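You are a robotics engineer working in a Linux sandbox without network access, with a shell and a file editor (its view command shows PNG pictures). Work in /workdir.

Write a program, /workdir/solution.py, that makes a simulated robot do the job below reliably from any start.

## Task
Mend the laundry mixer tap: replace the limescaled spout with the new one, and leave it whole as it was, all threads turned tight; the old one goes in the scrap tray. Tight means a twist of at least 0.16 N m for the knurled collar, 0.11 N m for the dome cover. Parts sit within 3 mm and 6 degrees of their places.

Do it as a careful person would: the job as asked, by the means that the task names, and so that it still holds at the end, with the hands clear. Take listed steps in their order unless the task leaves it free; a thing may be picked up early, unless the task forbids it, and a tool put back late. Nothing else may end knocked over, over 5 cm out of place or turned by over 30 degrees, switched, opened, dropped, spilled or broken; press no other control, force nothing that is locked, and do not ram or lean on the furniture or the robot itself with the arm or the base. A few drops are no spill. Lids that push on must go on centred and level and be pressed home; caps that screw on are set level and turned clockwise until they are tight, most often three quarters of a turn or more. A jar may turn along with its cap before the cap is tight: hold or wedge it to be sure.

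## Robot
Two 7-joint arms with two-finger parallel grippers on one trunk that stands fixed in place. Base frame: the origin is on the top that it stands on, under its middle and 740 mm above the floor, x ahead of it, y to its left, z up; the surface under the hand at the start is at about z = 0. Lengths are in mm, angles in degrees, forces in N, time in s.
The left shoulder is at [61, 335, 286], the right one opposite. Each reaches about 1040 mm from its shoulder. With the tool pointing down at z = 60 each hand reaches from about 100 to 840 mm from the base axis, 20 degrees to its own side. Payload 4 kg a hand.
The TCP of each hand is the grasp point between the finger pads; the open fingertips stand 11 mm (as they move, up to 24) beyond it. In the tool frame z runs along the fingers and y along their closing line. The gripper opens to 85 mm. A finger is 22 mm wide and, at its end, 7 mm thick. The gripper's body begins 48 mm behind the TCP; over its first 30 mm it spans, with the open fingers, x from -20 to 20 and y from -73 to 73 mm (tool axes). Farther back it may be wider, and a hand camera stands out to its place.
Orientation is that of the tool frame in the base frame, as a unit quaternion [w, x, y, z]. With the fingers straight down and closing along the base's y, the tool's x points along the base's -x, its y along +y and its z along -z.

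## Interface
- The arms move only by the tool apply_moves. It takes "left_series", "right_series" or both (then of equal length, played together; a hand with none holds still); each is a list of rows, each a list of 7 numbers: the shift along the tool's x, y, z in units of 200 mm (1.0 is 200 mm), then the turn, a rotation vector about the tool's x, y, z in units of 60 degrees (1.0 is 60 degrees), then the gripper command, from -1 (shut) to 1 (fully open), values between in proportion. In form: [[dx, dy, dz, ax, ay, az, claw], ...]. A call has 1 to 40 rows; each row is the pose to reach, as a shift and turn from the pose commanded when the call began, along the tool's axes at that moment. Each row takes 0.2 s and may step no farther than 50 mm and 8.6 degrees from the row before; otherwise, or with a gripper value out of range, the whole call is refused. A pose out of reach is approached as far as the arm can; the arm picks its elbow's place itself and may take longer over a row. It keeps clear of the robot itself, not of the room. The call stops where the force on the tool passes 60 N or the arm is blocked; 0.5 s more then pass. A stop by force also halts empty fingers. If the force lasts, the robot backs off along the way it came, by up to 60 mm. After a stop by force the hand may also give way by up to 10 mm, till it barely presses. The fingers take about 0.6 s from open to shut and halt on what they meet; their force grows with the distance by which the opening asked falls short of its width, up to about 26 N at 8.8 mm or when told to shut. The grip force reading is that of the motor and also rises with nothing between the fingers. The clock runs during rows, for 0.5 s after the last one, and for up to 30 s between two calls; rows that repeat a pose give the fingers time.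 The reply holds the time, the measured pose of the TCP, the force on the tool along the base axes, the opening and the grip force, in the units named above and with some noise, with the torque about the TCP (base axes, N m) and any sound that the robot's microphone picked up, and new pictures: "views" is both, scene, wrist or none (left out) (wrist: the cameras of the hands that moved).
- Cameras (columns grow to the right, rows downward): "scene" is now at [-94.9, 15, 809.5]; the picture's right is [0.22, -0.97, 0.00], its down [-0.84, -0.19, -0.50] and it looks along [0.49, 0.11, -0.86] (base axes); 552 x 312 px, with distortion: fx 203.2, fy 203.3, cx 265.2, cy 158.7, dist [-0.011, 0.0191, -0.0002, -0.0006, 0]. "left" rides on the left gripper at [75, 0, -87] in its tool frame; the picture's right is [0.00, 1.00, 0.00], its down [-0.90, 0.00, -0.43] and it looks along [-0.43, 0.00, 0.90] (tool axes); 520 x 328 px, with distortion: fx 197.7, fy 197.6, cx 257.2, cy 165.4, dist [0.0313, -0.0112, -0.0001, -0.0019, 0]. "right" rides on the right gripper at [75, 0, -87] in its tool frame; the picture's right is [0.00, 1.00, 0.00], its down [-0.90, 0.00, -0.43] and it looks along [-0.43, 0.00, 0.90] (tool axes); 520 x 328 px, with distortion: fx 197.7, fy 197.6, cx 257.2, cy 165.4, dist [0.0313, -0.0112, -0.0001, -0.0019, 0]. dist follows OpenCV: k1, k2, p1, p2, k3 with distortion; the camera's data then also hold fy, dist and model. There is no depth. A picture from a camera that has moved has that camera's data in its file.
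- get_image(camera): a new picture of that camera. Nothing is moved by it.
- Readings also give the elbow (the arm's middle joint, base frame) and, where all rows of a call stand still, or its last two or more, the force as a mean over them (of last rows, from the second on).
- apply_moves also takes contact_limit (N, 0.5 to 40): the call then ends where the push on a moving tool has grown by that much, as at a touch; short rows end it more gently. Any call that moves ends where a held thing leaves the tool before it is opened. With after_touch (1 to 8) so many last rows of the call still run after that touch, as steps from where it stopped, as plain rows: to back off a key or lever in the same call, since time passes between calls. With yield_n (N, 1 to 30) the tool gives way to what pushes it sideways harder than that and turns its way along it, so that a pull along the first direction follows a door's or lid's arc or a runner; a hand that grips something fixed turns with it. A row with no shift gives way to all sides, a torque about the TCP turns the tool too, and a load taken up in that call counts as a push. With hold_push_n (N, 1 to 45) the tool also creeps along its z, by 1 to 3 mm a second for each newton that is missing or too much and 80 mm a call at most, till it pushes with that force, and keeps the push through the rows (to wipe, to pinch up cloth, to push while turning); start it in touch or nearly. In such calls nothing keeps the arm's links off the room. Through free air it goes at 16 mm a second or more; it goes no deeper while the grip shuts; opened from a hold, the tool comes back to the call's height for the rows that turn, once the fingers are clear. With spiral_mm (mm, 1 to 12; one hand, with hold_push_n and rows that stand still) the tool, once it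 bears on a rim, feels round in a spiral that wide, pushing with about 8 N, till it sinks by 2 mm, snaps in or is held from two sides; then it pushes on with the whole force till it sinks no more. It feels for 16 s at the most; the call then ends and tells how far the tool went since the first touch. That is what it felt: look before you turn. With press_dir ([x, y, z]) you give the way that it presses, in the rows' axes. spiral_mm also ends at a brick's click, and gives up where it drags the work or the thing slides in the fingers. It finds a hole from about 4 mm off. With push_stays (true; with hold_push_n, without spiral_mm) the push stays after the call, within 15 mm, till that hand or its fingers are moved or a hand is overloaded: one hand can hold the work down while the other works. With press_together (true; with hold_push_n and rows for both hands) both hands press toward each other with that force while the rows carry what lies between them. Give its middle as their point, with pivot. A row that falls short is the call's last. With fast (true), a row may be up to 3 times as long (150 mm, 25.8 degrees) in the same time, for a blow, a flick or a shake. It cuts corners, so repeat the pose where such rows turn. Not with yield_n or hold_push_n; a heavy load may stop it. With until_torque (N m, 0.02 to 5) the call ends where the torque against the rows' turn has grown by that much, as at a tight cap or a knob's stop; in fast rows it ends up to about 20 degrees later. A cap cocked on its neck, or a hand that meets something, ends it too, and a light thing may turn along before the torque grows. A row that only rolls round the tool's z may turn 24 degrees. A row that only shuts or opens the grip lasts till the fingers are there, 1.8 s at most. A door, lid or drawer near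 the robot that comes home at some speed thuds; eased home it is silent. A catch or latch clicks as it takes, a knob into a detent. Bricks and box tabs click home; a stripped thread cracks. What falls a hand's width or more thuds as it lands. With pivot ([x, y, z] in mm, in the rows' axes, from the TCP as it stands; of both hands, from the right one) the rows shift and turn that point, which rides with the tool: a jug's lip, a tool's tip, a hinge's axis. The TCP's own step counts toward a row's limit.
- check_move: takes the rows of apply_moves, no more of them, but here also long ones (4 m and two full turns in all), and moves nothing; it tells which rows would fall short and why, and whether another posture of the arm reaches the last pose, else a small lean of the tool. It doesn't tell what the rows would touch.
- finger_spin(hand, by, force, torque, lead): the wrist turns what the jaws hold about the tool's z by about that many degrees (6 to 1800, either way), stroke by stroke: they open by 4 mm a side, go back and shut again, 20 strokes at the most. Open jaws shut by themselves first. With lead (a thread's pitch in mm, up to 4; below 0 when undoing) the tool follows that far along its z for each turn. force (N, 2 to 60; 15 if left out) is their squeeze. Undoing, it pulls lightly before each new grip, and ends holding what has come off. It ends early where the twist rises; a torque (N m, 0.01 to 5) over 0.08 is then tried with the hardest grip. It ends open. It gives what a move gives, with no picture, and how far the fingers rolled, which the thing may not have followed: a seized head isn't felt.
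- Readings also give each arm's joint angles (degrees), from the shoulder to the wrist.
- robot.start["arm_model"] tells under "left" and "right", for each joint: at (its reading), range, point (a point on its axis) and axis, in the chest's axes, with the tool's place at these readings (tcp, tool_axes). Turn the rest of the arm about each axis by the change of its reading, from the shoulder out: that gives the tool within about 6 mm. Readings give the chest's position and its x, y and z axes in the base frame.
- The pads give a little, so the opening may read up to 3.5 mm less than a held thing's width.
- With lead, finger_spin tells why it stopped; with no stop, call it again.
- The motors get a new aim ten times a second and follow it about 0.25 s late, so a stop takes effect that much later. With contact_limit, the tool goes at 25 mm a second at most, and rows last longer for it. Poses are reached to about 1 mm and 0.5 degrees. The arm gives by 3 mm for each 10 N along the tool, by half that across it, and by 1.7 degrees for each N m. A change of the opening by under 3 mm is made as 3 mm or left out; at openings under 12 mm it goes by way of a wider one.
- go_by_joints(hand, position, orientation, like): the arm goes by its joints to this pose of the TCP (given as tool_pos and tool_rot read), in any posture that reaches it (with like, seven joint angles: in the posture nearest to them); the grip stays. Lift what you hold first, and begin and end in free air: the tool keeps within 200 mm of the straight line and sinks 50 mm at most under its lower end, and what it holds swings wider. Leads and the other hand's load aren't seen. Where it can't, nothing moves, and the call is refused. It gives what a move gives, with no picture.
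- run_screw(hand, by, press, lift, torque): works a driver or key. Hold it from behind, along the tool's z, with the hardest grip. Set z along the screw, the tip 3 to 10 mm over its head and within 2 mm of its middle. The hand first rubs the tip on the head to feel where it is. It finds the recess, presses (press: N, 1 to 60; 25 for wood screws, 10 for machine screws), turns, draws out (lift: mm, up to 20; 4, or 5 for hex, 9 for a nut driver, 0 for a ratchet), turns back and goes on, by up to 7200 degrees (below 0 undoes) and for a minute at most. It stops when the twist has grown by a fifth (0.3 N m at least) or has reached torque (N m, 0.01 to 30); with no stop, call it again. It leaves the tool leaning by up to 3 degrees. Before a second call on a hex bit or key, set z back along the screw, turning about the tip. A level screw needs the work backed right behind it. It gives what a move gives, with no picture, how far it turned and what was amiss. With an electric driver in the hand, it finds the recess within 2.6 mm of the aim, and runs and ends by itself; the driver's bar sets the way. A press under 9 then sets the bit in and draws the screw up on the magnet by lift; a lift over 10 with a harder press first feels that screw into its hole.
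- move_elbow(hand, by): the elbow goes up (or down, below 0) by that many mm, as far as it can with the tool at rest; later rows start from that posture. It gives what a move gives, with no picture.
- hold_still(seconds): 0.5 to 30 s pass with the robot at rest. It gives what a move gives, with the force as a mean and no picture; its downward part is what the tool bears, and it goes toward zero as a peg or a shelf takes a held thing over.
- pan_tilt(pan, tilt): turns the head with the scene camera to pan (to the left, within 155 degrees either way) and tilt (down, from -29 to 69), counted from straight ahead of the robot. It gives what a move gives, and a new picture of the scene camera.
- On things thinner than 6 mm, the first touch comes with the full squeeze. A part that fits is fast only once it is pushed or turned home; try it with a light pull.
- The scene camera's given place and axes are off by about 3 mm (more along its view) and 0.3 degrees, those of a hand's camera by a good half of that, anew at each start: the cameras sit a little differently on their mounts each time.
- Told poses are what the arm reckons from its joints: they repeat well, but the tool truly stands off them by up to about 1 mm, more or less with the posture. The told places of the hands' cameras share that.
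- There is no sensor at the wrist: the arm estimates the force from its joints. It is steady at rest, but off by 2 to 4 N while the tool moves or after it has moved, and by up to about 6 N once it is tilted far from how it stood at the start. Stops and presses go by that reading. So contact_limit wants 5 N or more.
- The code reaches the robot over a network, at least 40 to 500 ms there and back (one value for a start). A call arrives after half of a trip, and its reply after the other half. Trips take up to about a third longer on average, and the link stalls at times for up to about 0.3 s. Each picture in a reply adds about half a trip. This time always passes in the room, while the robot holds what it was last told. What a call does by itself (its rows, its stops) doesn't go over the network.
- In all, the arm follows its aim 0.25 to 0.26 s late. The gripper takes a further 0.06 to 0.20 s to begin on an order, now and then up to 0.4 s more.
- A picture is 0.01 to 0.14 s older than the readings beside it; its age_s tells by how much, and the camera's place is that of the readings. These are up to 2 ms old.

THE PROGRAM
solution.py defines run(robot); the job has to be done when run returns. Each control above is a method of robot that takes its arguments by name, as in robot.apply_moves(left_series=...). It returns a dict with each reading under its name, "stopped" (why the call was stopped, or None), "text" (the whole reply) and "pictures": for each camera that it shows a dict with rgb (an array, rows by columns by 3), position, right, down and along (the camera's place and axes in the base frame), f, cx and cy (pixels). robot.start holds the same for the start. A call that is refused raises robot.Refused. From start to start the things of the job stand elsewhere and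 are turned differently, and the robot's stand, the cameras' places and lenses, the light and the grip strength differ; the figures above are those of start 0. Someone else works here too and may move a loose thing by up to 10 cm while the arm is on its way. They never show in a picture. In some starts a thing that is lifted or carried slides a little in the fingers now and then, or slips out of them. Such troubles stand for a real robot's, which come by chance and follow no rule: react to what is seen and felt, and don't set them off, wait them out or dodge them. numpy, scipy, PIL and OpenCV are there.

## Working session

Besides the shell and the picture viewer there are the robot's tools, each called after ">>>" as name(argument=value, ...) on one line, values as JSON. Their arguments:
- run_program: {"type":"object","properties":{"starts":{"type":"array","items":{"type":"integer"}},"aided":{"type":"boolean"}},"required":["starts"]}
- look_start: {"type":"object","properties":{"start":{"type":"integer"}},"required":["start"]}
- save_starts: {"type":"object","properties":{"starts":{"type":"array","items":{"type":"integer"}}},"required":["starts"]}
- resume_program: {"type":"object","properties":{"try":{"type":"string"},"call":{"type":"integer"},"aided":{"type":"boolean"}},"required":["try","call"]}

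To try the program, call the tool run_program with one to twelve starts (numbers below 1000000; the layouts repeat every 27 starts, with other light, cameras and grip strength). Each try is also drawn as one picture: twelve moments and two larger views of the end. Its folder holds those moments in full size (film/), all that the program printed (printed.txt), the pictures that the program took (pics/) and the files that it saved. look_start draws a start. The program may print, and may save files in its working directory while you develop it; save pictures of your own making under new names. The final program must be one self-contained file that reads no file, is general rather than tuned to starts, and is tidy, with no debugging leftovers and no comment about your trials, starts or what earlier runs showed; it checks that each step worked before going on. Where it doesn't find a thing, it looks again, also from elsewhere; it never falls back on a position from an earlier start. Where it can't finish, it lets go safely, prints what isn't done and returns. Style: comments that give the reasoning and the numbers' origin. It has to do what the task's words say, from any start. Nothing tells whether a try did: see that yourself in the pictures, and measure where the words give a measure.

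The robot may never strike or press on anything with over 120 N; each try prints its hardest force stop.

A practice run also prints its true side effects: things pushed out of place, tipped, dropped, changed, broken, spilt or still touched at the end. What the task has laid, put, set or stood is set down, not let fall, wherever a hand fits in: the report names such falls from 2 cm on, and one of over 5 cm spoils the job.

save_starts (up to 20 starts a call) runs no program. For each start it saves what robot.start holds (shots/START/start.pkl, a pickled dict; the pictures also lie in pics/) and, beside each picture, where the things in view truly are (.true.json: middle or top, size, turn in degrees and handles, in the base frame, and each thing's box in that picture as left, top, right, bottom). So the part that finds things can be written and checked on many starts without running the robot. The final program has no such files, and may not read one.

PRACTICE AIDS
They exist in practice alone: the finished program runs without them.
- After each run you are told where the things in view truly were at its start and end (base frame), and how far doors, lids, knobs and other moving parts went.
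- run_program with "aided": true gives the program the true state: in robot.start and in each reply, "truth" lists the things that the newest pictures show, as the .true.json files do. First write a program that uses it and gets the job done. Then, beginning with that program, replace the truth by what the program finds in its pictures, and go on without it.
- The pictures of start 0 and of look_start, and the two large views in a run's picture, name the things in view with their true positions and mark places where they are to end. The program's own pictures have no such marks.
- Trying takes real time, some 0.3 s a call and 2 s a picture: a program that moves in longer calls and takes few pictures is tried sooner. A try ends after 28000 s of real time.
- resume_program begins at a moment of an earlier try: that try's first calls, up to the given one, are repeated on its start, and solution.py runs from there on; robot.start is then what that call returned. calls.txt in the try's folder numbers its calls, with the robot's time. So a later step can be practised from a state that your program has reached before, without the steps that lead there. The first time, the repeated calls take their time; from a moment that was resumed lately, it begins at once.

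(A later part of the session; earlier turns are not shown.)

```bash
cd /workdir && cat src/d_job.py | head -420
```

```text
# ---------------------------------------------------------------- room

class Obstacle:
    """Something with a top, and a distance to it as seen from above."""

    def room(self, points, R, width=48):
        """What a hand leaves free beside it as it comes down to these points and shuts on something that wide."""
        discs = [(0, 0, -60, 45), (0, 0, -150, 45), (CAMERA_OFFSET, 0, -60, 30)]      # tool x, y, z, and radius
        for side in (-1, 1):    # fingertips, shut and open; then fingers and knuckles
            discs += [(x, side * (opening / 2 + 4), 25, 7) for x in (-5, 5) for opening in (width, width + PLAY)]
            discs += [(0, side * ((width + PLAY) / 2 + 15), -10, 14), (0, side * 53, -35, 22)]
        room = np.full(points.shape[:-1], 100.0)
        for *offset, radius in discs:
            centres = points + R @ offset
            room = np.where(centres[..., 2] < self.top + 5, np.minimum(room, self.distance(centres) - radius), room)
        return room


@dataclass
class Block(Obstacle):
    pose: Pose
    back: float
    front: float
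    half_width: float
    top: float
    rounding: float = 0     # a margin all round

    def distance(self, points):
        local = (points - self.pose.p) @ turned(self.pose.heading * UP)
        dx = np.maximum(np.maximum(self.back - local[..., 0], local[..., 0] - self.front), 0)
        return np.hypot(dx, np.maximum(abs(local[..., 1]) - self.half_width, 0)) - self.rounding


class Clutter(Obstacle):
    """All that is neither bare table nor a known thing. It is taken to be as high as the leaflet."""
    top = 270.0

    def __init__(self, views, centre, known):
        self.chart = Chart(centre, 600, 5.0)
        covered = self.chart.blend(views, woodness, 0) < 0.45
        covered &= np.min([block.distance(self.chart.points) for block in known], axis=0) > 30
        covered = cv2.morphologyEx(covered.astype(np.uint8), cv2.MORPH_OPEN, np.ones((4, 4)))
        self.distances = cv2.distanceTransform(1 - covered, cv2.DIST_L2, 5) * self.chart.cell

    def distance(self, points):
        cells = (points - self.chart.points[0, 0])[..., 1::-1] / self.chart.cell
        return View.read(self.distances, cells.reshape(-1, 2)).reshape(points.shape[:-1])


def footprint(thing, pose):
    return Block(pose, 0, max(0, thing.length - 20), 0, pose.p[2] + thing.height, rounding=25)


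# ---------------------------------------------------------------- the job

class Job:
    def __init__(self, robot):
        self.robot = robot
        self.arms = [Arm(robot, "left"), Arm(robot, "right")]
        self.arm = self.worker = self.arms[0]       # the arm over the table, and the one chosen for the small parts
        self.tap = self.tray = self.stand = self.clutter = None
        self.before = []                # pictures of the untouched scene
        self.screwed = {DOME, COLLAR}
        self.laid = {}                  # poses of the loose things
        self.load = None                # the thing that is carried, the rest to lay it in, and the grip
        self.stray = None               # where to seek the thing in work, while its pose is not known
        self.misses = []                # places where the fingers found nothing
        self.taken = []                 # spots that turned out not to be free

    def steps(self):
        return [("find the tap, the tray and the new spout", self.survey, None),
                *((f"take off the {part.name}", self.remove, part) for part in PARTS),
                ("put the old spout in the tray", self.scrap, OLD_SPOUT),
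                ("fit the new spout", self.fit_spout, NEW_SPOUT),
                *((f"put back the {part.name}", self.refit, part) for part in (RING, COLLAR, DOME)),
                ("set the spout straight", self.straighten, NEW_SPOUT),
                ("put back the handle", self.refit, HANDLE)]

    def insist(self, step, thing):
        """Do a step. After a trouble let go, find again what has strayed, and begin the step anew."""
        for attempt in range(8):
            try:
                if attempt:
                    self.let_go()
                if self.stray is not None:
                    self.recover(thing)
                step(thing)
                return True
            except (Trouble, self.robot.Refused) as trouble:
                print(f"{thing.name if thing else 'survey'}: {trouble}")
                LOG('TROUBLE', thing and thing.name, repr(trouble))
                if isinstance(trouble, Lost):
                    self.stray = trouble.near
        return False

    def let_go(self):
        for arm in self.arms:
            if arm.sideways:
                self.park(arm)
        if self.load and self.arm.holding:
            self.stray = self.lay_down(over=Clutter.top).p
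        self.load = None
        self.arm.jaws(self.arm.opening + PLAY)
        self.arm.rise(LOOK_Z)

    def withdraw(self):
        for _ in range(3):
            with contextlib.suppress(Trouble, self.robot.Refused):
                self.let_go()
                self.park(self.arm)
                return

    # ---- finding the way about

    def park(self, arm):
        """High at its own side, where the other arm has the 200 mm of room that the robot keeps."""
        place = np.array([300.0, 440.0 * arm.sign, 420.0])
        if arm.sideways:
            arm.swing(hand(place, arm.bearing(place)))
        else:
            arm.travel(hand(place, arm.bearing(place)), z=max(arm.aim[2], 330))

    def use(self, arm):
        if arm is not self.arm:
            self.park(self.arm)
        self.arm = arm
        if arm.axis is not None:
            self.tap = Pose(arm.axis, self.tap.R)
        return arm

    def circle(self, centre, z, turns=(-120, 0, 120), out=0):
        """Pictures from several headings, with the camera so far out from the centre."""
        arm, views = self.arm, []
        for heading in arm.bearing(centre) + np.array(turns) * (1 if arm.heading < arm.bearing(centre) else -1):
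            pose = camera_over(centre + out * along(heading), z, heading)
            arm.travel(Pose(arm.within_reach(pose.p), pose.R), z if views or not out else LOOK_Z)
            views.append(arm.look())
        return views

    def surround(self, place, z=LOOK_Z):
        """A place from three sides, so that heights show and the tap hides nothing from all of them."""
        self.use(min(self.arms, key=lambda arm: abs(apart(place, arm.shoulder) - 430) - 100 * (arm is self.arm)))
        self.arm.jaws(85)
        return self.circle(place, z, out=0.37 * z)

    def places(self, near):
        """Where to look: near the given place, then all over the table. Each look covers 170 mm round it."""
        places = [at((x, y), 0) for x in (150, 400, 650) for y in range(-500, 501, 250)]
        return [np.clip(near, (120, -550, 0), (700, 550, 0))] + sorted(places, key=lambda p: apart(p, near))

    def hunt(self, name, find, near):
        for place in self.places(near):
            found = find(self.surround(place), place, 170)
            if found is not None:
                return found
        raise Trouble(f"cannot find the {name}")

    def fit_plate(self, views, plate):
        """Seen from opposite headings, an error of the camera's mount shifts the plate both ways and so shows."""
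        outline = screwed_plate_outline
        _, plate = search(views, outline, plate.p, 25, [flat(0)], plate.heading + np.arange(-6, 7), cell=1.5)[0]
        plate, support, mount = fit(views, outline, plate, [2, 2, 0, 0, 0, 1], [1.5, 1.5, 2.5, 0.2, 0.2, 0.2])
        LOG('FITPLATE', round(support, 2), plate, np.round(mount, 2))
        if support < 0.45:
            return None
        self.arm.mount += mount
        return plate

    def sight_stem(self):
        """The parts have about 1 mm of play, and each arm is off by as much: each has to see the axis for itself."""
        for z in (260, 240):
            if self.arm.axis is None:
                self.arm.jaws(85)
                views = self.circle(self.tap.p, z)
                self.fit_plate(views, self.tap)
                _, tap = search(views, stem_outline, self.tap.p, 6, [flat(0)], [self.tap.heading], cell=0.75)[0]
                tap, support, mount = fit(views, stem_outline, tap, [1, 1, 0, 0, 0, 0], [1, 1, 0, 0, 0, 0])
                LOG('STEM', self.arm.side, round(support, 2), tap, np.round(mount, 2))
                if support > 0.55:
                    self.tap, self.arm.axis = tap, tap.p
                    self.arm.mount += mount
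        if self.arm.axis is None:
            raise Trouble("cannot see the tap's stem")

    def overviews(self):
        yield View(self.robot.get_image(camera="scene")["pictures"]["scene"])
        for pan, tilt in ((0, 60), (35, 55), (-35, 55), (0, 40)):
            yield View(self.robot.pan_tilt(pan=pan, tilt=tilt)["pictures"]["scene"])

    def survey(self, _):
        for arm in self.arms:
            self.park(arm)
        for overview in self.overviews():
            plate = find_plate([overview])
            if plate is not None:
                self.arm = min(self.arms, key=lambda arm: apart(arm.shoulder, plate.p))
                self.before = self.circle(plate.p, 350, (-135, -45, 45, 135))
                plate = self.fit_plate(self.before, plate)
                if plate is not None:
                    break
                self.park(self.arm)
        else:
            raise Trouble("cannot find the tap")
        ends = plate.heading, plate.heading + 180      # lever and spout point along the plate's short side
        _, handle = search(self.before, handle_outline, plate.p, 2, [flat(HANDLE.seat)], ends)[0]
        self.tap = Pose(plate.p, handle.R)
        LOG('TAP', round(_, 2), self.tap)
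        views = self.before + [overview]
        self.tray = find_tray(views, self.tap.p, 450) or self.hunt("scrap tray", find_tray, self.tap.p)
        glimpse = find_stand(self.before, self.tap.p, 400) or find_stand([overview], self.tap.p, 400) or self.tap
        self.stand = self.laid[NEW_SPOUT] = self.hunt("new spout", find_stand, glimpse.place([50, 0, 0]))
        self.clutter = Clutter(views, self.tap.p, self.blocks())
        self.worker = min(self.arms, key=self.labour)
        LOG('WORKER', self.worker.side)

    def blocks(self, without=None):
        """The plate, the tap with its spout, the stand, the tray's floor and walls, and the loose things."""
        blocks = [Block(self.tap, -75, 75, 105, PLATE_TOP), Block(self.tap, -25, 25, 25, 210),
                  Block(self.tap, 0, 182, 12, 210), Block(self.stand, -45, 182, 40, 25),
                  Block(self.tray, -135, 135, 80, TRAY_FLOOR)]
        for side in (-1, 1):
            blocks += [Block(self.tray, 133 * side - 2, 133 * side + 2, 80, 28),
                       Block(self.tray @ Pose.level([0, 78 * side, 0]), -135, 135, 2, 28)]
        blocks += [footprint(thing, pose) for thing, pose in self.laid.items() if thing is not without]
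        return blocks + self.taken + [self.clutter] * bool(self.clutter)

    def choose_spot(self, arm, thing, tool, blocks):
        """The cost and place of the best spot to lay a thing, with the tool's pose given from that place.

        The cost is the way from the tap in mm, plus surcharges for the ends of the arm's reach, the
        nearness of the robot's own trunk and other arm, a turned wrist, and less than 25 mm of room.
        """
        points = Chart(self.tap.p, 450, 10.0).points.reshape(-1, 3)
        points = points[(abs(apart(points, arm.shoulder) - 475) < 195) & (points[:, 0] > 100)]
        bearings = np.array([arm.bearing(p) for p in points])
        effort = (apart(points, self.tap.p) + 3 * np.maximum(abs(apart(points, arm.shoulder) - 470) - 120, 0)
                  + 3 * np.maximum(260 - apart(points, 0), 0)
                  + 6 * np.maximum(300 - apart(points, arm.shoulder * [1, -1, 1]), 0))
        room = np.min([block.room(points + tool.p[2] * UP, tool_axes(heading))
                       for block in blocks for heading in range(0, 360, 45)], axis=0)
        options = []
        for heading in range(0, 360, 30):
            origins = points - at(turned(heading * UP) @ tool.p, 0)
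            free = np.min([room] + [block.distance(origins + r * along(heading)) - 30
                                    for block in blocks for r in range(0, thing.length, 42)], axis=0)
            turn = np.maximum(*(abs(wrap(heading + held.heading - bearings)) for held in (tool, thing.grip)))
            cost = effort + 0.3 * turn + 8 * np.maximum(25 - free, 0) + 1e4 * ((free < 3) | (turn > 100))
            options.append((-cost.min(), Pose.level(origins[cost.argmin()], heading)))
        gain, spot = best(options)
        return -gain, spot

    def labour(self, arm):
        """What it would cost this arm to take the handle and to lay out all four parts."""
        total, blocks = 300 * arm.strain(self.on_tap(HANDLE) @ HANDLE.grip), self.blocks()
        for part in PARTS:
            cost, spot = self.choose_spot(arm, part, part.grip, blocks)
            blocks.append(footprint(part, spot))
            total += cost
        return total

    # ---- taking and laying

    def on_tap(self, thing):
        return self.tap.raised_to(thing.seat)

    def take(self, tool, width, lead=20.0):
        """Down round a thing, feeling the way, and shut the jaws on it."""
        self.arm.line_up(tool.shifted(lead * UP))
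        return self.arm.lower(tool.p[2], step=4) < tool.p[2] + 2.5 and self.arm.grasp(width)

    def lift(self, thing, grip, z):
        """Draw a thing up gently; once it is free it counts as carried. A spout weighs 4 of the 14 N."""
        self.load = None
        self.laid.pop(thing, None)
        if self.arm.move(at(self.arm.aim, z), step=4, contact_limit=14):
            raise Trouble("it does not come free")
        attitude = (self.arm.pose @ grip.inverse()).rest.R
        self.load = thing, Pose(thing.depth(attitude) * UP, attitude), grip

    def lay_down(self, over=STEM_TOP):
        """Carry the load over things that high to a free spot, and let go only once the table bears it."""
        arm, (thing, rest, grip) = self.arm, self.load
        cost, spot = self.choose_spot(arm, thing, rest @ grip, self.blocks())
        if cost > 1e4:
            raise Trouble("there is no free spot for it")
        tool = spot @ rest @ grip
        arm.travel(tool.shifted(30 * UP), z=over + 20 + tool.p[2])
        gap = arm.lower(tool.p[2] - 20) - tool.p[2]
        LOG('LAID', thing.name, round(gap, 1), spot)
        if gap > 2 * SLIDE:
            self.taken.append(footprint(thing, spot))
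            raise Trouble("something is in the way on the table")
        arm.jaws(arm.opening + 18)
        self.load = None
        arm.rise(100)
        return spot @ rest

    def approach(self, thing, pose):
        """The best (merit, arm, tool pose) for taking an upright thing; the merit is about the room in mm."""
        blocks, options = self.blocks(without=thing), []
        for turn in np.arange(0, 360, 360 if thing.length else 15):
            tool = pose.spun(turn) @ thing.grip
            stations = [tool, camera_over(pose.p, tool.p[2] + 90, tool.heading)]
            room = min(20, *(block.room(station.p, station.R, thing.width) for block in blocks for station in stations))
            stations += [self.on_tap(thing) @ thing.grip] * (thing is HANDLE)
            for arm in self.arms:
                if max(arm.roll(station) for station in stations) < 165:
                    strain = max(arm.strain(station) for station in stations)
                    options.append((room - strain + 2 * (arm is self.worker), arm, tool))
        return best(options + [(-np.inf, self.worker, tool)])

    def look_at(self, thing):
        """Bring a laid thing's pose up to date: someone may have moved it."""
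        pose = find_again(self.arm.look(), thing, self.laid[thing])
        if pose is None:
            raise Lost("it no longer lies where it was", self.laid[thing].p)
        self.laid[thing] = pose
        return pose

    def slide_on(self, thing, grip, z):
        """Lower a thing on the tap till the TCP is at about z. If it hangs up, feel round for the bore."""
        arm, start = self.arm, self.arm.aim[2]
        for _ in range(4):
            gap = arm.lower(z - 8, step=3) - z
            LOG('SEAT', round(gap, 1), np.round(arm.force, 1))
            if gap < SLIDE:
                arm.jaws(max(thing.width + 14, 45))
                self.load = None
                return
            arm.wriggle()
        self.lift(thing, grip, start)
        raise Trouble("it does not go on")

    # ---- the small parts

    def grip_on_tap(self, part, roll=0):
        """The handle is taken in line with its lever, a round part with the wrist rolled from its middle."""
        tool = self.on_tap(part) @ part.grip
        return tool if part.length else hand(tool.p, self.arm.bearing(tool.p) + roll)

    def unscrew(self, part):
        """In strokes of a third of a turn, rising with the thread. A free part follows a short pull."""
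        arm = self.arm
        start, z = arm.heading, arm.aim[2]
        for stroke in range(1, 3 * part.turns + 7):
            if arm.move(at(arm.aim, z + stroke * PITCH / 3), start + 120, turn=12, step=10):
                raise Trouble("it does not turn")
            if stroke >= 3 * part.turns - 1:
                low = arm.pos[2]
                arm.move(arm.aim + 2.5 * UP)
                if arm.pos[2] - low > 1.5:
                    self.screwed.remove(part)
                    return
                arm.move(arm.aim - 2.5 * UP)
            arm.jaws(part.width + 14)
            arm.move(heading=start, turn=12, step=10)
            arm.lift_elbow()
            if not arm.grasp(part.width):
                raise Trouble("the fingers lost it")
        raise Trouble("it does not come off its thread")

    def take_off(self, part):
        """Tells whether the part was on the tap."""
        arm = self.use(self.worker)
        if part is not HANDLE:
            self.sight_stem()
        tool = self.grip_on_tap(part, -60 * bool(part.turns))
        arm.travel(tool.raised_to(CLEAR_Z))
        arm.jaws(part.width + PLAY)
        if not self.take(tool, part.width):
            return False
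        if part in self.screwed:
            self.unscrew(part)
        if part is HANDLE:      # its snap lets go at up to 19 N, within a few mm
            arm.move(arm.aim + 12 * UP, step=1)
        self.lift(part, part.grip, STEM_TOP + 20 + part.grip_z)
        return True

    def remove(self, part):
        if part not in self.laid:
            if not self.take_off(part):
                raise Lost("the fingers did not find it on the tap", self.tap.p)
            self.laid[part] = self.lay_down()

    def pick_up(self, part):
        _, arm, tool = self.approach(part, self.laid[part])
        self.use(arm)
        self.sight_stem()
        arm.jaws(part.width + PLAY)
        arm.travel(camera_over(tool.p, part.grip_z + 90, tool.heading))
        pose = self.look_at(part)
        tool = pose @ part.grip if part.length else hand(at(pose.p, part.grip_z), tool.heading)
        arm.go(tool.shifted(90 * UP))
        arm.go(tool.shifted(45 * UP))
        if apart(self.look_at(part).p, pose.p) > 5 or not self.take(tool, part.width):
            raise Lost("the fingers did not find it", pose.p)
        self.lift(part, part.grip, part.grip_z + 20)

    def tighten(self, part):
        """Clockwise in strokes of a third of a turn, till the twist is 0.35 N m, over twice what is asked.

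        A moving arm's reading is rough, so a stop by torque is only the cue to go on in small steps. At rest
        it is still off by up to 0.3 N m, so the twist is taken as what the reading falls by when the jaws open.
        """
        arm, start, idle = self.arm, self.arm.heading, 0.0
        self.screwed.add(part)
        for stroke in range(3 * part.turns + 9):
            z = part.seat + part.grip_z + max(0.0, (part.turns - stroke / 3) * PITCH)
            arm.move(at(self.tap.p, z), start, turn=12, step=10)
            arm.lift_elbow()
            if not arm.grasp(part.width):
                raise Trouble("the fingers lost it")
            resists = arm.move(at(self.tap.p, z - PITCH / 3), start - 120, turn=12, step=10, until_torque=0.3)
            for _ in range(10 * bool(resists)):
                arm.move(heading=arm.heading - 4)
                if arm.moment[2] > idle + 0.5 or arm.heading < start - 140:
                    break
            loaded = arm.moment[2]
            arm.jaws(part.width + 14)
            idle = arm.moment[2]
```

```bash
cd /workdir && cat src/d_job.py | tail -n +421
```

```text
            LOG('TIGHT', part.name, stroke, bool(resists), round(loaded - idle, 2), idle, round(arm.heading - start))
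            if resists and loaded - idle > 0.35:
                if stroke < 3 * part.turns - 4:
                    raise Trouble("it jammed before the end of its thread")
                return
        raise Trouble("it does not get tight")

    def press_home(self):
        """The handle snaps on at about 23 N, more than the pads hold by friction: press with the shut fingers."""
        arm = self.arm
        arm.rise(CLEAR_Z)
        arm.jaws(0)
        arm.line_up(hand(at(self.tap.p, 235), arm.heading))
        arm.lower(210)
        for _ in range(14):
            if "snap" in arm.text or arm.force[2] > 40:
                break
            arm.move(arm.aim - 1.5 * UP)
        snapped = "snap" in arm.text
        LOG('SNAP', arm.force, arm.pos, snapped)
        arm.rise(LOOK_Z)
        arm.jaws(85)
        if not snapped:
            raise Trouble("it did not snap on")

    def refit(self, part):
        self.remove(part)       # after a failed attempt it is still on the tap
        self.pick_up(part)
        tool, high = self.grip_on_tap(part, 60 * bool(part.turns)), STEM_TOP + 20 + part.grip_z
        self.arm.travel(tool.raised_to(high), z=high)
        self.arm.line_up(tool.raised_to(high - 11))
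        DEV(self, part.name)
        self.slide_on(part, part.grip, tool.p[2] + part.turns * PITCH)
        if part.turns:
            self.tighten(part)
        if part is HANDLE:
            self.press_home()

    # ---- the spouts

    def plan_spout(self, source, goals):
        """The arm, grip and goal for carrying a spout with the least strain that the robot confirms."""
        options = []
        for arm, roll, goal in itertools.product(self.arms, range(-24, 25, 6), goals):
            start, end = source @ tube_grip(roll), goal @ tube_grip(roll)
            route = [start.raised_to(SPOUT_Z), start, start.raised_to(SPOUT_Z), end.raised_to(SPOUT_Z), end]
            cost = max(arm.strain(pose) for pose in route) + abs(roll) / 12 - 0.3 * (arm is self.arm)
            options.append((cost, arm, roll, goal, route))
        for cost, arm, roll, goal, route in sorted(options, key=lambda option: option[0]):
            if np.isfinite(cost) and self.use(arm).reaches(route):
                LOG('PLAN', arm.side, roll, round(cost, 2), goal)
                self.sight_stem()
                return tube_grip(roll), goal
        raise Trouble("neither arm reaches")

    def take_spout(self, spout, grip):
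        """From where it lies, or else off the tap, and up till its sleeve is clear of the stem."""
        arm, pose = self.arm, self.laid.get(spout) or self.on_tap(spout)
        arm.jaws(50)
        arm.travel((pose @ grip).raised_to(SPOUT_Z), z=SPOUT_Z)
        if spout in self.laid:
            arm.go((self.look_at(spout) @ grip).shifted(80 * UP))
            pose = self.look_at(spout)
        if not self.take(pose @ grip, spout.width, lead=35):
            raise Lost("the fingers did not find it", pose.p)
        self.lift(spout, grip, SPOUT_Z - 15)

    def in_tray(self):
        """The old spout as it lies by itself, with its middle in the tray's middle, either way round."""
        rest = OLD_SPOUT.rests()[0].shifted([-85, 0, 0])
        return [self.tray @ Pose.level(0 * UP, end) @ rest for end in (0, 180)]

    def scrap(self, spout):
        grip, goal = self.plan_spout(self.laid.get(spout) or self.on_tap(spout), self.in_tray())
        arm = self.arm
        self.take_spout(spout, grip)
        arm.travel((goal @ grip).raised_to(SPOUT_Z), z=SPOUT_Z)
        self.tray = find_tray([arm.look(), next(self.overviews())], self.tray.p, 130) or self.tray
        goal = min(self.in_tray(), key=lambda pose: abs(wrap(pose.heading - goal.heading)))
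        tool = goal @ grip
        arm.travel(tool.shifted(45 * UP), z=SPOUT_Z)
        gap = arm.lower(tool.p[2] - 15) - tool.p[2]
        LOG('TRAYZ', round(gap, 1))
        if gap > 2 * SLIDE:
            self.tray = find_tray([arm.look(), next(self.overviews())], self.tray.p, 130) or self.tray
            raise Trouble("it met something above the tray's floor")
        arm.jaws(45)
        self.load, self.laid[spout] = None, goal
        arm.rise(CLEAR_Z)
        self.tray = self.hunt("scrap tray", find_tray, self.tray.p)
        if max(Block(self.tray, -135, 135, 80, 0).distance(goal.place([[-24, 0, 0], [182, 0, 40]]))) > 0:
            raise Lost("it does not lie in the tray", goal.p)

    def held_spout(self, grip):
        """The grip as it truly is, from the sleeve's rim in the hand's camera: the spout may have slid."""
        view, expected = self.arm.look(), self.arm.pose @ grip.inverse()
        rests = [flat(expected.p[2] + dz) for dz in range(-12, 7, 2)]
        _, pose = search([view], sleeve_outline, expected.p, 6, rests, cell=0.5)[0]
        pose, support, _ = fit([view], sleeve_outline, Pose(pose.p, expected.R), [1, 1, 2, 0, 0, 0])
        LOG('SLEEVE', round(support, 2), np.round((expected.inverse() @ pose).p, 1))
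        return pose.inverse() @ self.arm.pose if support > 0.45 else grip

    def fit_spout(self, spout):
        if spout not in self.laid:
            raise Lost("it is still on the tap from a failed attempt", self.tap.p)
        grip, _ = self.plan_spout(self.laid[spout], [self.on_tap(spout)])
        self.take_spout(spout, grip)
        seat = self.on_tap(spout)
        self.arm.travel((seat @ grip).raised_to(SPOUT_Z), z=SPOUT_Z)
        grip = self.held_spout(grip)
        self.arm.line_up(seat.raised_to(STEM_TOP - 10) @ grip)
        DEV(self, 'new spout')
        self.slide_on(spout, grip, (seat @ grip).p[2])
        self.arm.rise(CLEAR_Z)

    def straighten(self, spout):
        """Turning the collar drags the spout round, and 2.2 degrees already put its middle 3 mm out of place.

        Jaws that shut where the tube belongs swing it back there.
        """
        arm, seat = self.use(self.worker), self.on_tap(spout)
        tools = [hand(seat.place(spout.pinch) + 9 * UP, seat.heading + end) for end in (0, 180)]
        tool = min(tools, key=arm.strain)
        for _ in range(3):
            arm.travel(camera_over(seat.place([60, 0, 0]), CLEAR_Z, tool.heading))
            pose, support, _ = fit([arm.look()], tube_outline, seat, [0, 0, 0, 0, 0, 5], reaches=(8, 5, 3, 2, 1.5))
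            LOG('TURN', round(support, 2), round(wrap(pose.heading - seat.heading), 1))
            DEV(self, 'new spout')
            DEV(self, 'collar')
            if support > 0.4 and abs(wrap(pose.heading - seat.heading)) < 1:
                return
            arm.go(tool.raised_to(CLEAR_Z))
            if not self.take(tool, spout.width, lead=35):
                raise Trouble("the fingers did not find its tube")
            arm.jaws(50)

    # ---- things that have strayed

    def borne(self, thing, pose):
        """Whether it could rest so: in a plain lie on the free table, or else on or against something."""
        points = pose.place(thing.outline(pose.R.T @ [0, 1e4, 1e4])[:, 0])
        tops = [block.top for block in self.blocks() if block.distance(points).min() < 10]
        return points[:, 2].min() < max(tops) + 10 if tops else bool(thing.lie(pose))

    def sightings(self, views, thing, centre, radius):
        """Poses in which the pictures may show a thing, as (merit, pose), the likeliest first.

        The merit is the support, less the support that the untouched scene gave to the same pose: so the
        leaflet's drawings and the tray's corners do not count. The other loose things are left out.
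        """
        known = [pose.place(np.outer(np.linspace(0, 1.4, 8), other.pinch)) for other, pose in self.laid.items()]
        homes = np.array([self.tap.p, self.stand.p])
        known = np.concatenate(known + [homes[:2 * (thing in PARTS)]])
        headings, cell = (range(0, 360, 5), 3.0) if thing.length else (range(0, 360, 45), 2.0)
        found, reaches = [], (5, 4, 3, 2, 1.5, 1.5)
        for _, pose in search(views, thing.outline, centre, radius, thing.any_rests(), headings, cell, count=5):
            if len(found) < 24 and (apart(pose.place([0 * UP, thing.pinch])[:, None], known) > 18).all():
                if not thing.lie(pose):
                    pose = fit(views, thing.outline, pose, [4, 4, 6, 7, 7, 4], reaches=reaches)[0]
                lie = thing.lie(pose)
                if lie:
                    pose = Pose.level(at(pose.p, 0), pose.heading) @ lie
                    pose = fit(views, thing.outline, pose, [4, 4, 0, 0, 0, 4], reaches=reaches)[0]
                merit = thing.support(views, pose, end_hidden=thing not in PARTS and apart(pose.p, self.tap.p) < 12)
                merit *= 1 if is_brass(views, pose) == (thing is COLLAR) else 0.7
                if apart(pose.p, homes).min() > 18:
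                    merit -= max(0, thing.support(self.before, pose) - 0.15)
                merit += 0.08 * bool(lie) - 0.2 * (not self.borne(thing, pose))
                merit -= 0.1 * sum(apart(pose.p, miss) < 20 for miss in self.misses)
                found.append((merit, pose))
        found.sort(key=lambda option: -option[0])
        LOG('SIGHT', thing.name, radius, ' | '.join('%.2f %s t%.0f' % (m, p, p.tilt) for m, p in found[:4]))
        return found

    def seek(self, thing, near):
        """Look from place to place, and at each likely sighting again from as low as there is room.

        From close by, a thing in full view has a merit of over 0.5. One that is half hidden has no
        more than a chance likeness may have, so it is only believed if nothing better shows anywhere.
        """
        examined, doubtful = [], [(0.35, None)]
        for place in self.places(near):
            for merit, pose in self.sightings(self.surround(place), thing, place, 170)[:3]:
                middle = pose.place(thing.pinch) / 2 + pose.p / 2
                if merit < 0.33 or any(apart(middle, other) < 35 for other in examined):
                    continue
                examined.append(middle)
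                z = next((z for z in (150, 200, 250) if all(
                    block.top < z - 40 or block.distance(middle) > 0.37 * z + 60 for block in self.blocks())), LOOK_Z)
                for merit, pose in self.sightings(self.surround(middle, z), thing, pose.p, 50)[:1]:
                    if merit > 0.5:
                        return pose
                    doubtful.append((merit - apart(pose.p, near) / 4000, pose))
        _, pose = best(doubtful)
        if pose is None:
            raise Trouble("cannot find it")
        return pose

    def pinch(self, thing, pose, overturned):
        """Take a thing as it lies, from above or leaning away from what stands near, as deep as its ground allows."""
        centre = pose.place(thing.pinch if overturned or thing in PARTS else TUBE_MIDDLE)
        shifts = (0, 20) if thing.length else (0,)      # outward along the lever or tube
        ground = pose.p[2] - thing.depth(pose.R)
        blocks = [block for block in self.blocks() if block.top > ground + 8]
        width, slack = thing.girth
        any_way = not thing.length and abs(pose.R[2, 2]) > 0.97
        options = []
        for turn, lean, shift in itertools.product(range(0, 360, 10 if any_way else 180), (0, -12, 12), shifts):
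            R = tool_axes(pose.heading + turn, (0, lean, 0))
            tool = Pose(centre + shift * pose.R @ [0.97, 0, 0.25] - (tip_length(width) - 12) * R[:, 2], R)
            rooms = np.array([block.room(tool.p, R, width) for block in blocks])
            crowding = np.maximum(12 - rooms, 0).sum() + 4 * np.maximum(-rooms, 0).sum()
            for arm in self.arms:
                cost = crowding + (abs(lean) + shift) / 3 + 4 * arm.strain(tool) - 2 * (arm is self.arm)
                options.append((-cost, arm, tool, pose.spun(turn * any_way)))
        merit, arm, tool, pose = best(options)
        LOG('PINCH', arm.side, np.round(merit), tool, np.round(heading_and_lean(tool.R)[1]))
        if not np.isfinite(merit):
            self.misses.append(pose.p)
            raise Trouble("neither arm reaches it")
        self.use(arm).jaws(width + slack + PLAY - 3.5)
        arm.travel(arm.reachable(tool.raised_to(LOOK_Z)), z=LOOK_Z)
        if apart(arm.aim, tool.p) > 1:
            arm.go(tool.shifted(60 * UP))
        growth = tip_length(width) - tip_length(arm.opening) + 1.5      # the fingers reach farther as they shut
        arm.lower(tool.p[2] + 25, step=5)
        down = arm.lower(tool.p[2] - growth) < tool.p[2] + 15
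        arm.move(arm.aim + growth * UP)
        if not (down and arm.grasp(width, slack)):
            self.misses.append(pose.p)
            raise Trouble("the fingers did not find it")
        on_tap = apart(pose.p, self.tap.p) < 30
        self.lift(thing, pose.inverse() @ arm.pose, arm.aim[2] + (STEM_TOP + 10 - ground if on_tap else 50))

    def hand_over(self):
        """Set an overturned thing upright: the other hand takes it by its top, high over the table's middle."""
        giver, (thing, _, pinch) = self.arm, self.load
        taker, grip = self.arms[giver is self.arms[0]], thing.grip
        half = np.arccos(np.clip(pinch.R[:, 2] @ grip.R[:, 2], -1, 1)) / 2      # each hand leans in by that much
        ways = [[0, -arm.sign * np.sin(half), -np.cos(half)] for arm in (giver, taker)]
        R = Rotation.align_vectors([*ways, [1, 0, 0]], [pinch.R[:, 2], grip.R[:, 2], pinch.R[:, 0]],
                                   weights=[1, 1, 0.001])[0].as_matrix()
        meeting = Pose(np.array([400, 0, 450]) - R @ (pinch.p + grip.p) / 2, R)
        self.park(giver)
        taker.jaws(thing.width + PLAY)
        for arm, tool in ((taker, meeting @ grip), (giver, meeting @ pinch)):
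            arm.swing(tool.shifted(-110 * tool.R[:, 2]))
        giver.move((meeting @ pinch).p, step=15)
        goal = giver.pose @ pinch.inverse() @ grip
        taken = not taker.move(goal.p, step=4, contact_limit=10) and taker.grasp(thing.width)
        if taken:
            self.arm, self.load = taker, (thing, thing.rests()[0], grip)
        leaver = giver if taken else taker
        leaver.jaws(leaver.opening + PLAY)
        leaver.move(leaver.aim - 110 * leaver.R[:, 2], step=15)
        self.park(leaver)
        self.park(self.arm)

    def recover(self, thing):
        """Find a thing that has strayed, and get it to lie upright where there is room to take it for work."""
        self.laid.pop(thing, None)
        if thing in PARTS and apart(self.stray, self.tap.p) < 100:      # chrome on chrome is better felt than seen
            if self.take_off(thing):
                self.stray = self.lay_down().p
            self.let_go()
        for _ in range(6):
            pose = self.seek(thing, self.stray)
            self.stray, lie = pose.p, thing.lie(pose)
            upright, overturned = lie and lie.tilt < 45, lie and lie.tilt > 45
            LOG('FOUND', thing.name, pose, 'tilt %.0f' % pose.tilt, lie)
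            DEV(self, thing.name, pose)
            way = np.linspace(pose.p, self.tap.p, 12)
            if upright and self.approach(thing, pose)[0] > 3 and self.clutter.distance(way).min() > 40:
                self.laid[thing], self.stray, self.misses = pose, None, []
                if pose.p[2] > 15:      # a spout that high lies on its stand
                    self.stand = pose
                return
            self.pinch(thing, pose, overturned)
            if overturned:
                self.hand_over()
            self.stray = self.lay_down(over=Clutter.top).p
        raise Trouble("cannot get it to lie upright")


def run(robot):
    job = Job(robot)
    steps = job.steps()
    while steps and job.insist(*steps[0][1:]):
        steps.pop(0)
    job.withdraw()
    print("Not done: " + "; ".join(step[0] for step in steps) if steps else "The tap is mended.")
```

```bash
cd /workdir && cat src/b_things.py
```

```text
# ---------------------------------------------------------------- the things
# A part's own frame has its origin in the middle of its lower rim and x along its lever or tube.
# Upright chrome walls mirror the table and show no edge, so chrome outlines keep to the faces' rims.

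def steep(eye):
    """Whether the eye sees a face of the thing rather than its side."""
    return abs(eye[2]) > 0.7 * np.hypot(eye[0], eye[1])


def plate_outline(_eye):
    return oblong(74.7, 104.7, PLATE_TOP, 30)


def screwed_plate_outline(eye):
    screws = [rim(3.7, PLATE_TOP + 0.5, 12) + [[x, y, 0], 0 * UP] for x in (-55, 55) for y in (-75, 75)]
    return np.concatenate([plate_outline(eye), *screws])


def stem_outline(_eye):
    return oblong(4.5, 4.5, STEM_TOP, 8, trim=1)


def sleeve_outline(eye):
    if not steep(eye):
        return drum(23.8, 52, eye)
    near = 52 * (eye[2] > 0)
    return np.concatenate([rim(23.8, near), rim(20.2, near)])


def tube_outline(eye, radius=8.7):
    """The tube is 21 thick, but in chrome only 17.4 of that show."""
    return rod((35, 0, 31.4), (140, 0, 63.5), radius, eye, 30)


def spout_outline(eye, radius=8.7):
    outlet = [] if steep(eye) else [rod((160, 0, 58), (169, 0, 34), radius, eye, 5)]
    return np.concatenate([sleeve_outline(eye), tube_outline(eye, radius), *outlet])


def handle_outline(eye):
    """The hub has a red and a blue dot on its top and the square socket below."""
    lever = rod((25, 0, 23.5), (97, 0, 37.5), np.array([2.5, 8.3, 2.5]), eye, 18)
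    if not steep(eye):
        return np.concatenate([drum(22.5, 26, eye), lever])
    end = line((98, -7, 38.5), (98, 7, 38.5), 6)
    if eye[2] < 0:
        return np.concatenate([rim(22.5, 0), oblong(4.8, 4.8, 0, 3), lever, end])
    dots = [rim(2.7, 27, 8) + [[6.3, y, 0], 0 * UP] for y in (-5.1, 5.1)]
    return np.concatenate([rim(22, 23)[3:-2], *dots, lever, end])


def dome_outline(eye):
    if not steep(eye):
        return np.concatenate([drum(24, 13, eye), rim(12, 18, 12)])
    return np.concatenate([rim(20.7, 14.5), rim(12.3, 17.5)] if eye[2] > 0 else [rim(24, 0), rim(19.5, 0), rim(12, 18)])


def collar_outline(eye):
    return band(23.7, 19.5, 12, eye)


def ring_outline(eye):
    return band(25, 20.5, 8, eye)


TUBE_MIDDLE = np.array([65.0, 0.0, 40.5])       # on the tube's axis, near a spout's centre of mass


def tube_grip(roll):
    """A spout taken by its tube, with the camera over the sleeve.

    The tube is round, so the hand may roll about it to gain reach. It lies 9 mm beyond the TCP, on the pads.
    """
    R = tool_axes(180) @ turned(roll * np.array([0.956, 0.0, 0.292]))
    return Pose(TUBE_MIDDLE - 9 * R[:, 2], R)


@dataclass(eq=False)
class Thing:
    name: str
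    outline: object
    grip: Pose          # the tool's pose in the thing's frame when it is taken for work
    width: float        # between the pads in that grip
    length: int         # how far its lever or tube stands out; 0 if it is round
    height: float
    lies: tuple         # pitch and roll of the ways it can lie on a flat top, the upright one first
    pinch: tuple        # a place for the fingers that leaves room for the other hand's grip
    girth: tuple        # its width there, and by how much that varies with its lie
    seat: float         # height of its lower rim on the tap
    turns: int = 0      # of its thread

    @property
    def grip_z(self):
        return self.grip.p[2]

    def depth(self, R):
        """How far its lowest point is below its origin in this attitude."""
        return -(self.outline(R.T @ [0, 1e4, 0])[:, 0] @ R[2]).min()

    def rests(self, grounds=(0,), leans=(0,)):
        """Its lies on grounds of these heights, with one end raised or lowered by these angles."""
        attitudes = [turned([0, pitch + lean, 0]) @ turned([roll, 0, 0]) for pitch, roll in self.lies for lean in leans]
        rests = [Pose((z + self.depth(R)) * UP, R) for R in attitudes for z in grounds]
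        return rests + [flat(SLEEVE_ON_STAND)] * (self is NEW_SPOUT)

    def any_rests(self):
        """Where it may end after a fall: on or against the table, the stand or the plate; a spout also on the tap."""
        rests = self.rests((0, 25, PLATE_TOP), (0, -13, 13) if self.length else (0, 30))
        if self not in PARTS:
            rests += [flat(SLEEVE_ON_TAP)]
            rests += [Pose(z * UP, turned([0, pitch, 0])) for z in (110, 125, 140, 155) for pitch in (8, 22)]
        return rests

    def lie(self, pose):
        """The plain rest that a pose is within 7 mm and 8 degrees of, or None."""
        near = (rest for rest in self.rests() if abs(rest.p[2] - pose.p[2]) < 7 and rest.R[2] @ pose.R[2] > 0.99)
        return next(near, None)

    def support(self, views, pose, end_hidden=False):
        """The round end is much the same in all things, so a lever or tube has to show by itself as well."""
        def piece(eye, far):
            samples = self.outline(eye)
            return samples[(apart(samples[:, 0], 0) > 26) == far]

        return min(fit(views, functools.partial(piece, far=far), pose, [1, 1, 1, 0, 0, 0], reaches=(2, 1.5))[1]
                   for far in {end_hidden, bool(self.length)})


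def small_part(name, outline, width, height, margin, seat, turns=0, lies=((0, 0),)):
    """A round part is taken by its wall, with the fingertips a margin above its lower rim and what lies below."""
    grip = hand((margin + tip_length(width)) * UP, 90)
    return Thing(name, outline, grip, width, 0, height, lies, (0, 0, height / 2), (width, 3.5), seat, turns)


def new_or_old_spout(name, radius):
    lies = ((12, 0), (5, 90), (5, -90), (-8, 180))
    outline = functools.partial(spout_outline, radius=radius)
    return Thing(name, outline, tube_grip(0), 21, 182, 78, lies, (112, 0, 55), (21, 3.5), SLEEVE_ON_TAP)


HANDLE = Thing("handle", handle_outline, hand((4 + tip_length(45)) * UP, 180), 45, 98, 40,
               lies=((0, 0), (8, 90), (8, -90), (-6, 180)), pinch=(58, 0, 30), girth=(11, 9), seat=171)
DOME = small_part("dome cover", dome_outline, 48, 18, 2.0, seat=151, turns=2, lies=((0, 0), (0, 180)))
COLLAR = small_part("collar", collar_outline, 47, 12, 1.5, seat=139, turns=3)
RING = small_part("glide ring", ring_outline, 50, 8, 1.2, seat=130.5)
PARTS = (HANDLE, DOME, COLLAR, RING)
OLD_SPOUT, NEW_SPOUT = new_or_old_spout("old spout", 10.5), new_or_old_spout("new spout", 8.7)


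def warmth(view):
    return view.colour[..., 1] + view.colour[..., 2]


def redness(view):
    """1 on the tray, whose red over green is at least 0.75 where that of wood is below 0.55."""
    return np.clip((view.colour[..., 1] - 0.55 - 0.5 * view.colour[..., 2]) / 0.2, 0, 1)


def woodness(view):
    """1 on the table, which is the warmest large area whatever the light; grey things are 0.65 less warm."""
    table = np.percentile(warmth(view)[(view.clear > 0) & (redness(view) == 0) & (view.rgb[..., 0] > 60)], 90)
    share = 1 - (table - warmth(view)) / 0.65
    glare = np.clip((view.rgb[..., 0] - 235) / 15, 0, 1)      # sunlit wood burns out and loses its colour
    return np.maximum(np.clip((share - 0.35) / 0.3, 0, 1), glare) * (1 - redness(view))


def yellowness(view):
    return view.colour[..., 2]


def shown(views, image_of, pose, points):
    """The mean of an image at some points of a thing."""
    values = []
    for view in views:
        pixels = view.project(pose.place(points))
        values.append(view.read(image_of(view), pixels)[view.sees(pixels)])
    values = np.concatenate(values)
    return float(values.mean()) if len(values) else 0.0


def stands_out(views, pose, inside, around):
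    """How well a grey thing with wood round it is seen here; this tells it from the leaflet's drawings."""
    grey = 1 - shown(views, woodness, pose, inside) - shown(views, redness, pose, inside)
    return grey * shown(views, woodness, pose, around)


def is_brass(views, pose):
    """The collar is yellower than any ground, by 0.4 than wood; the other parts are less so or the same."""
    wall, ground = (shown(views, yellowness, pose, rim(radius, z)[:, 0]) for radius, z in ((21.6, 11), (36, 0)))
    return wall - ground > 0.15


# Each finder's bound lies about midway between the scores of the right thing and of a wrong one.

def find_plate(views):
    border = plate_outline(None)[:, 0]
    found = search(views, plate_outline, (400, 0), 450, [flat(0)], np.arange(0, 180, 4), cell=5.0, count=12)
    score, pose = best((score * stands_out(views, pose, border * [0.8, 0.85, 1], border * [1.25, 1.15, 1]), pose)
                       for score, pose in found)
    LOG('PLATE', round(score, 2), pose)
    return pose if score > 0.25 else None


def find_tray(views, centre, radius):
    chart, headings = Chart(centre, radius + 160, 4.0), np.arange(0, 180, 3)
    evidence = chart.blend(views, lambda view: redness(view) - 0.5 * woodness(view), 18)
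    scores = np.array([chart.box_means(evidence, 270, 160, heading) for heading in headings])
    score, pose = next(chart.peaks(scores, headings, 1))
    LOG('TRAY', round(score, 2), pose)
    return pose.raised_to(TRAY_FLOOR) if score > 0.4 and apart(pose.p, at(centre, 0)) < radius + 20 else None


def find_stand(views, centre, radius):
    """The new spout on its wooden stand."""
    tube = line((40, 0, 43), (130, 0, 70), 10)[:, 0]
    board = np.concatenate([line((30, y, 0), (130, y, 0), 10)[:, 0] for y in (-30, 30)])
    found = search(views, spout_outline, centre, radius, [flat(SLEEVE_ON_STAND)], np.arange(0, 360, 4), 2.5, 6)
    score, pose = best((score * (0.4 + 0.6 * stands_out(views, pose, tube, board)), pose) for score, pose in found)
    LOG('SPOUT', round(score, 2), pose)
    return pose if score > 0.35 else None


def find_again(view, thing, pose):
    """The exact pose of a thing in a close picture, or None if it no longer lies within 10 mm of the given one.

    The search goes farther than that, since a thing that has been moved a little still half fits its old place.
    """
    headings = pose.heading + (np.arange(-6, 7, 2) if thing.length else np.zeros(1))
    samples = thing.outline(pose.inverse().place(view.position))
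    _, found = search([view], lambda _eye: samples, pose.p, 40, [pose.rest], headings, cell=1.0)[0]
    found, support, _ = fit([view], thing.outline, found, [2, 2, 0, 0, 0, 3 * bool(thing.length)])
    LOG('NADIR', thing.name, round(support, 2), found)
    return found if support > 0.45 and apart(found.p, pose.p) < 10 else None
```

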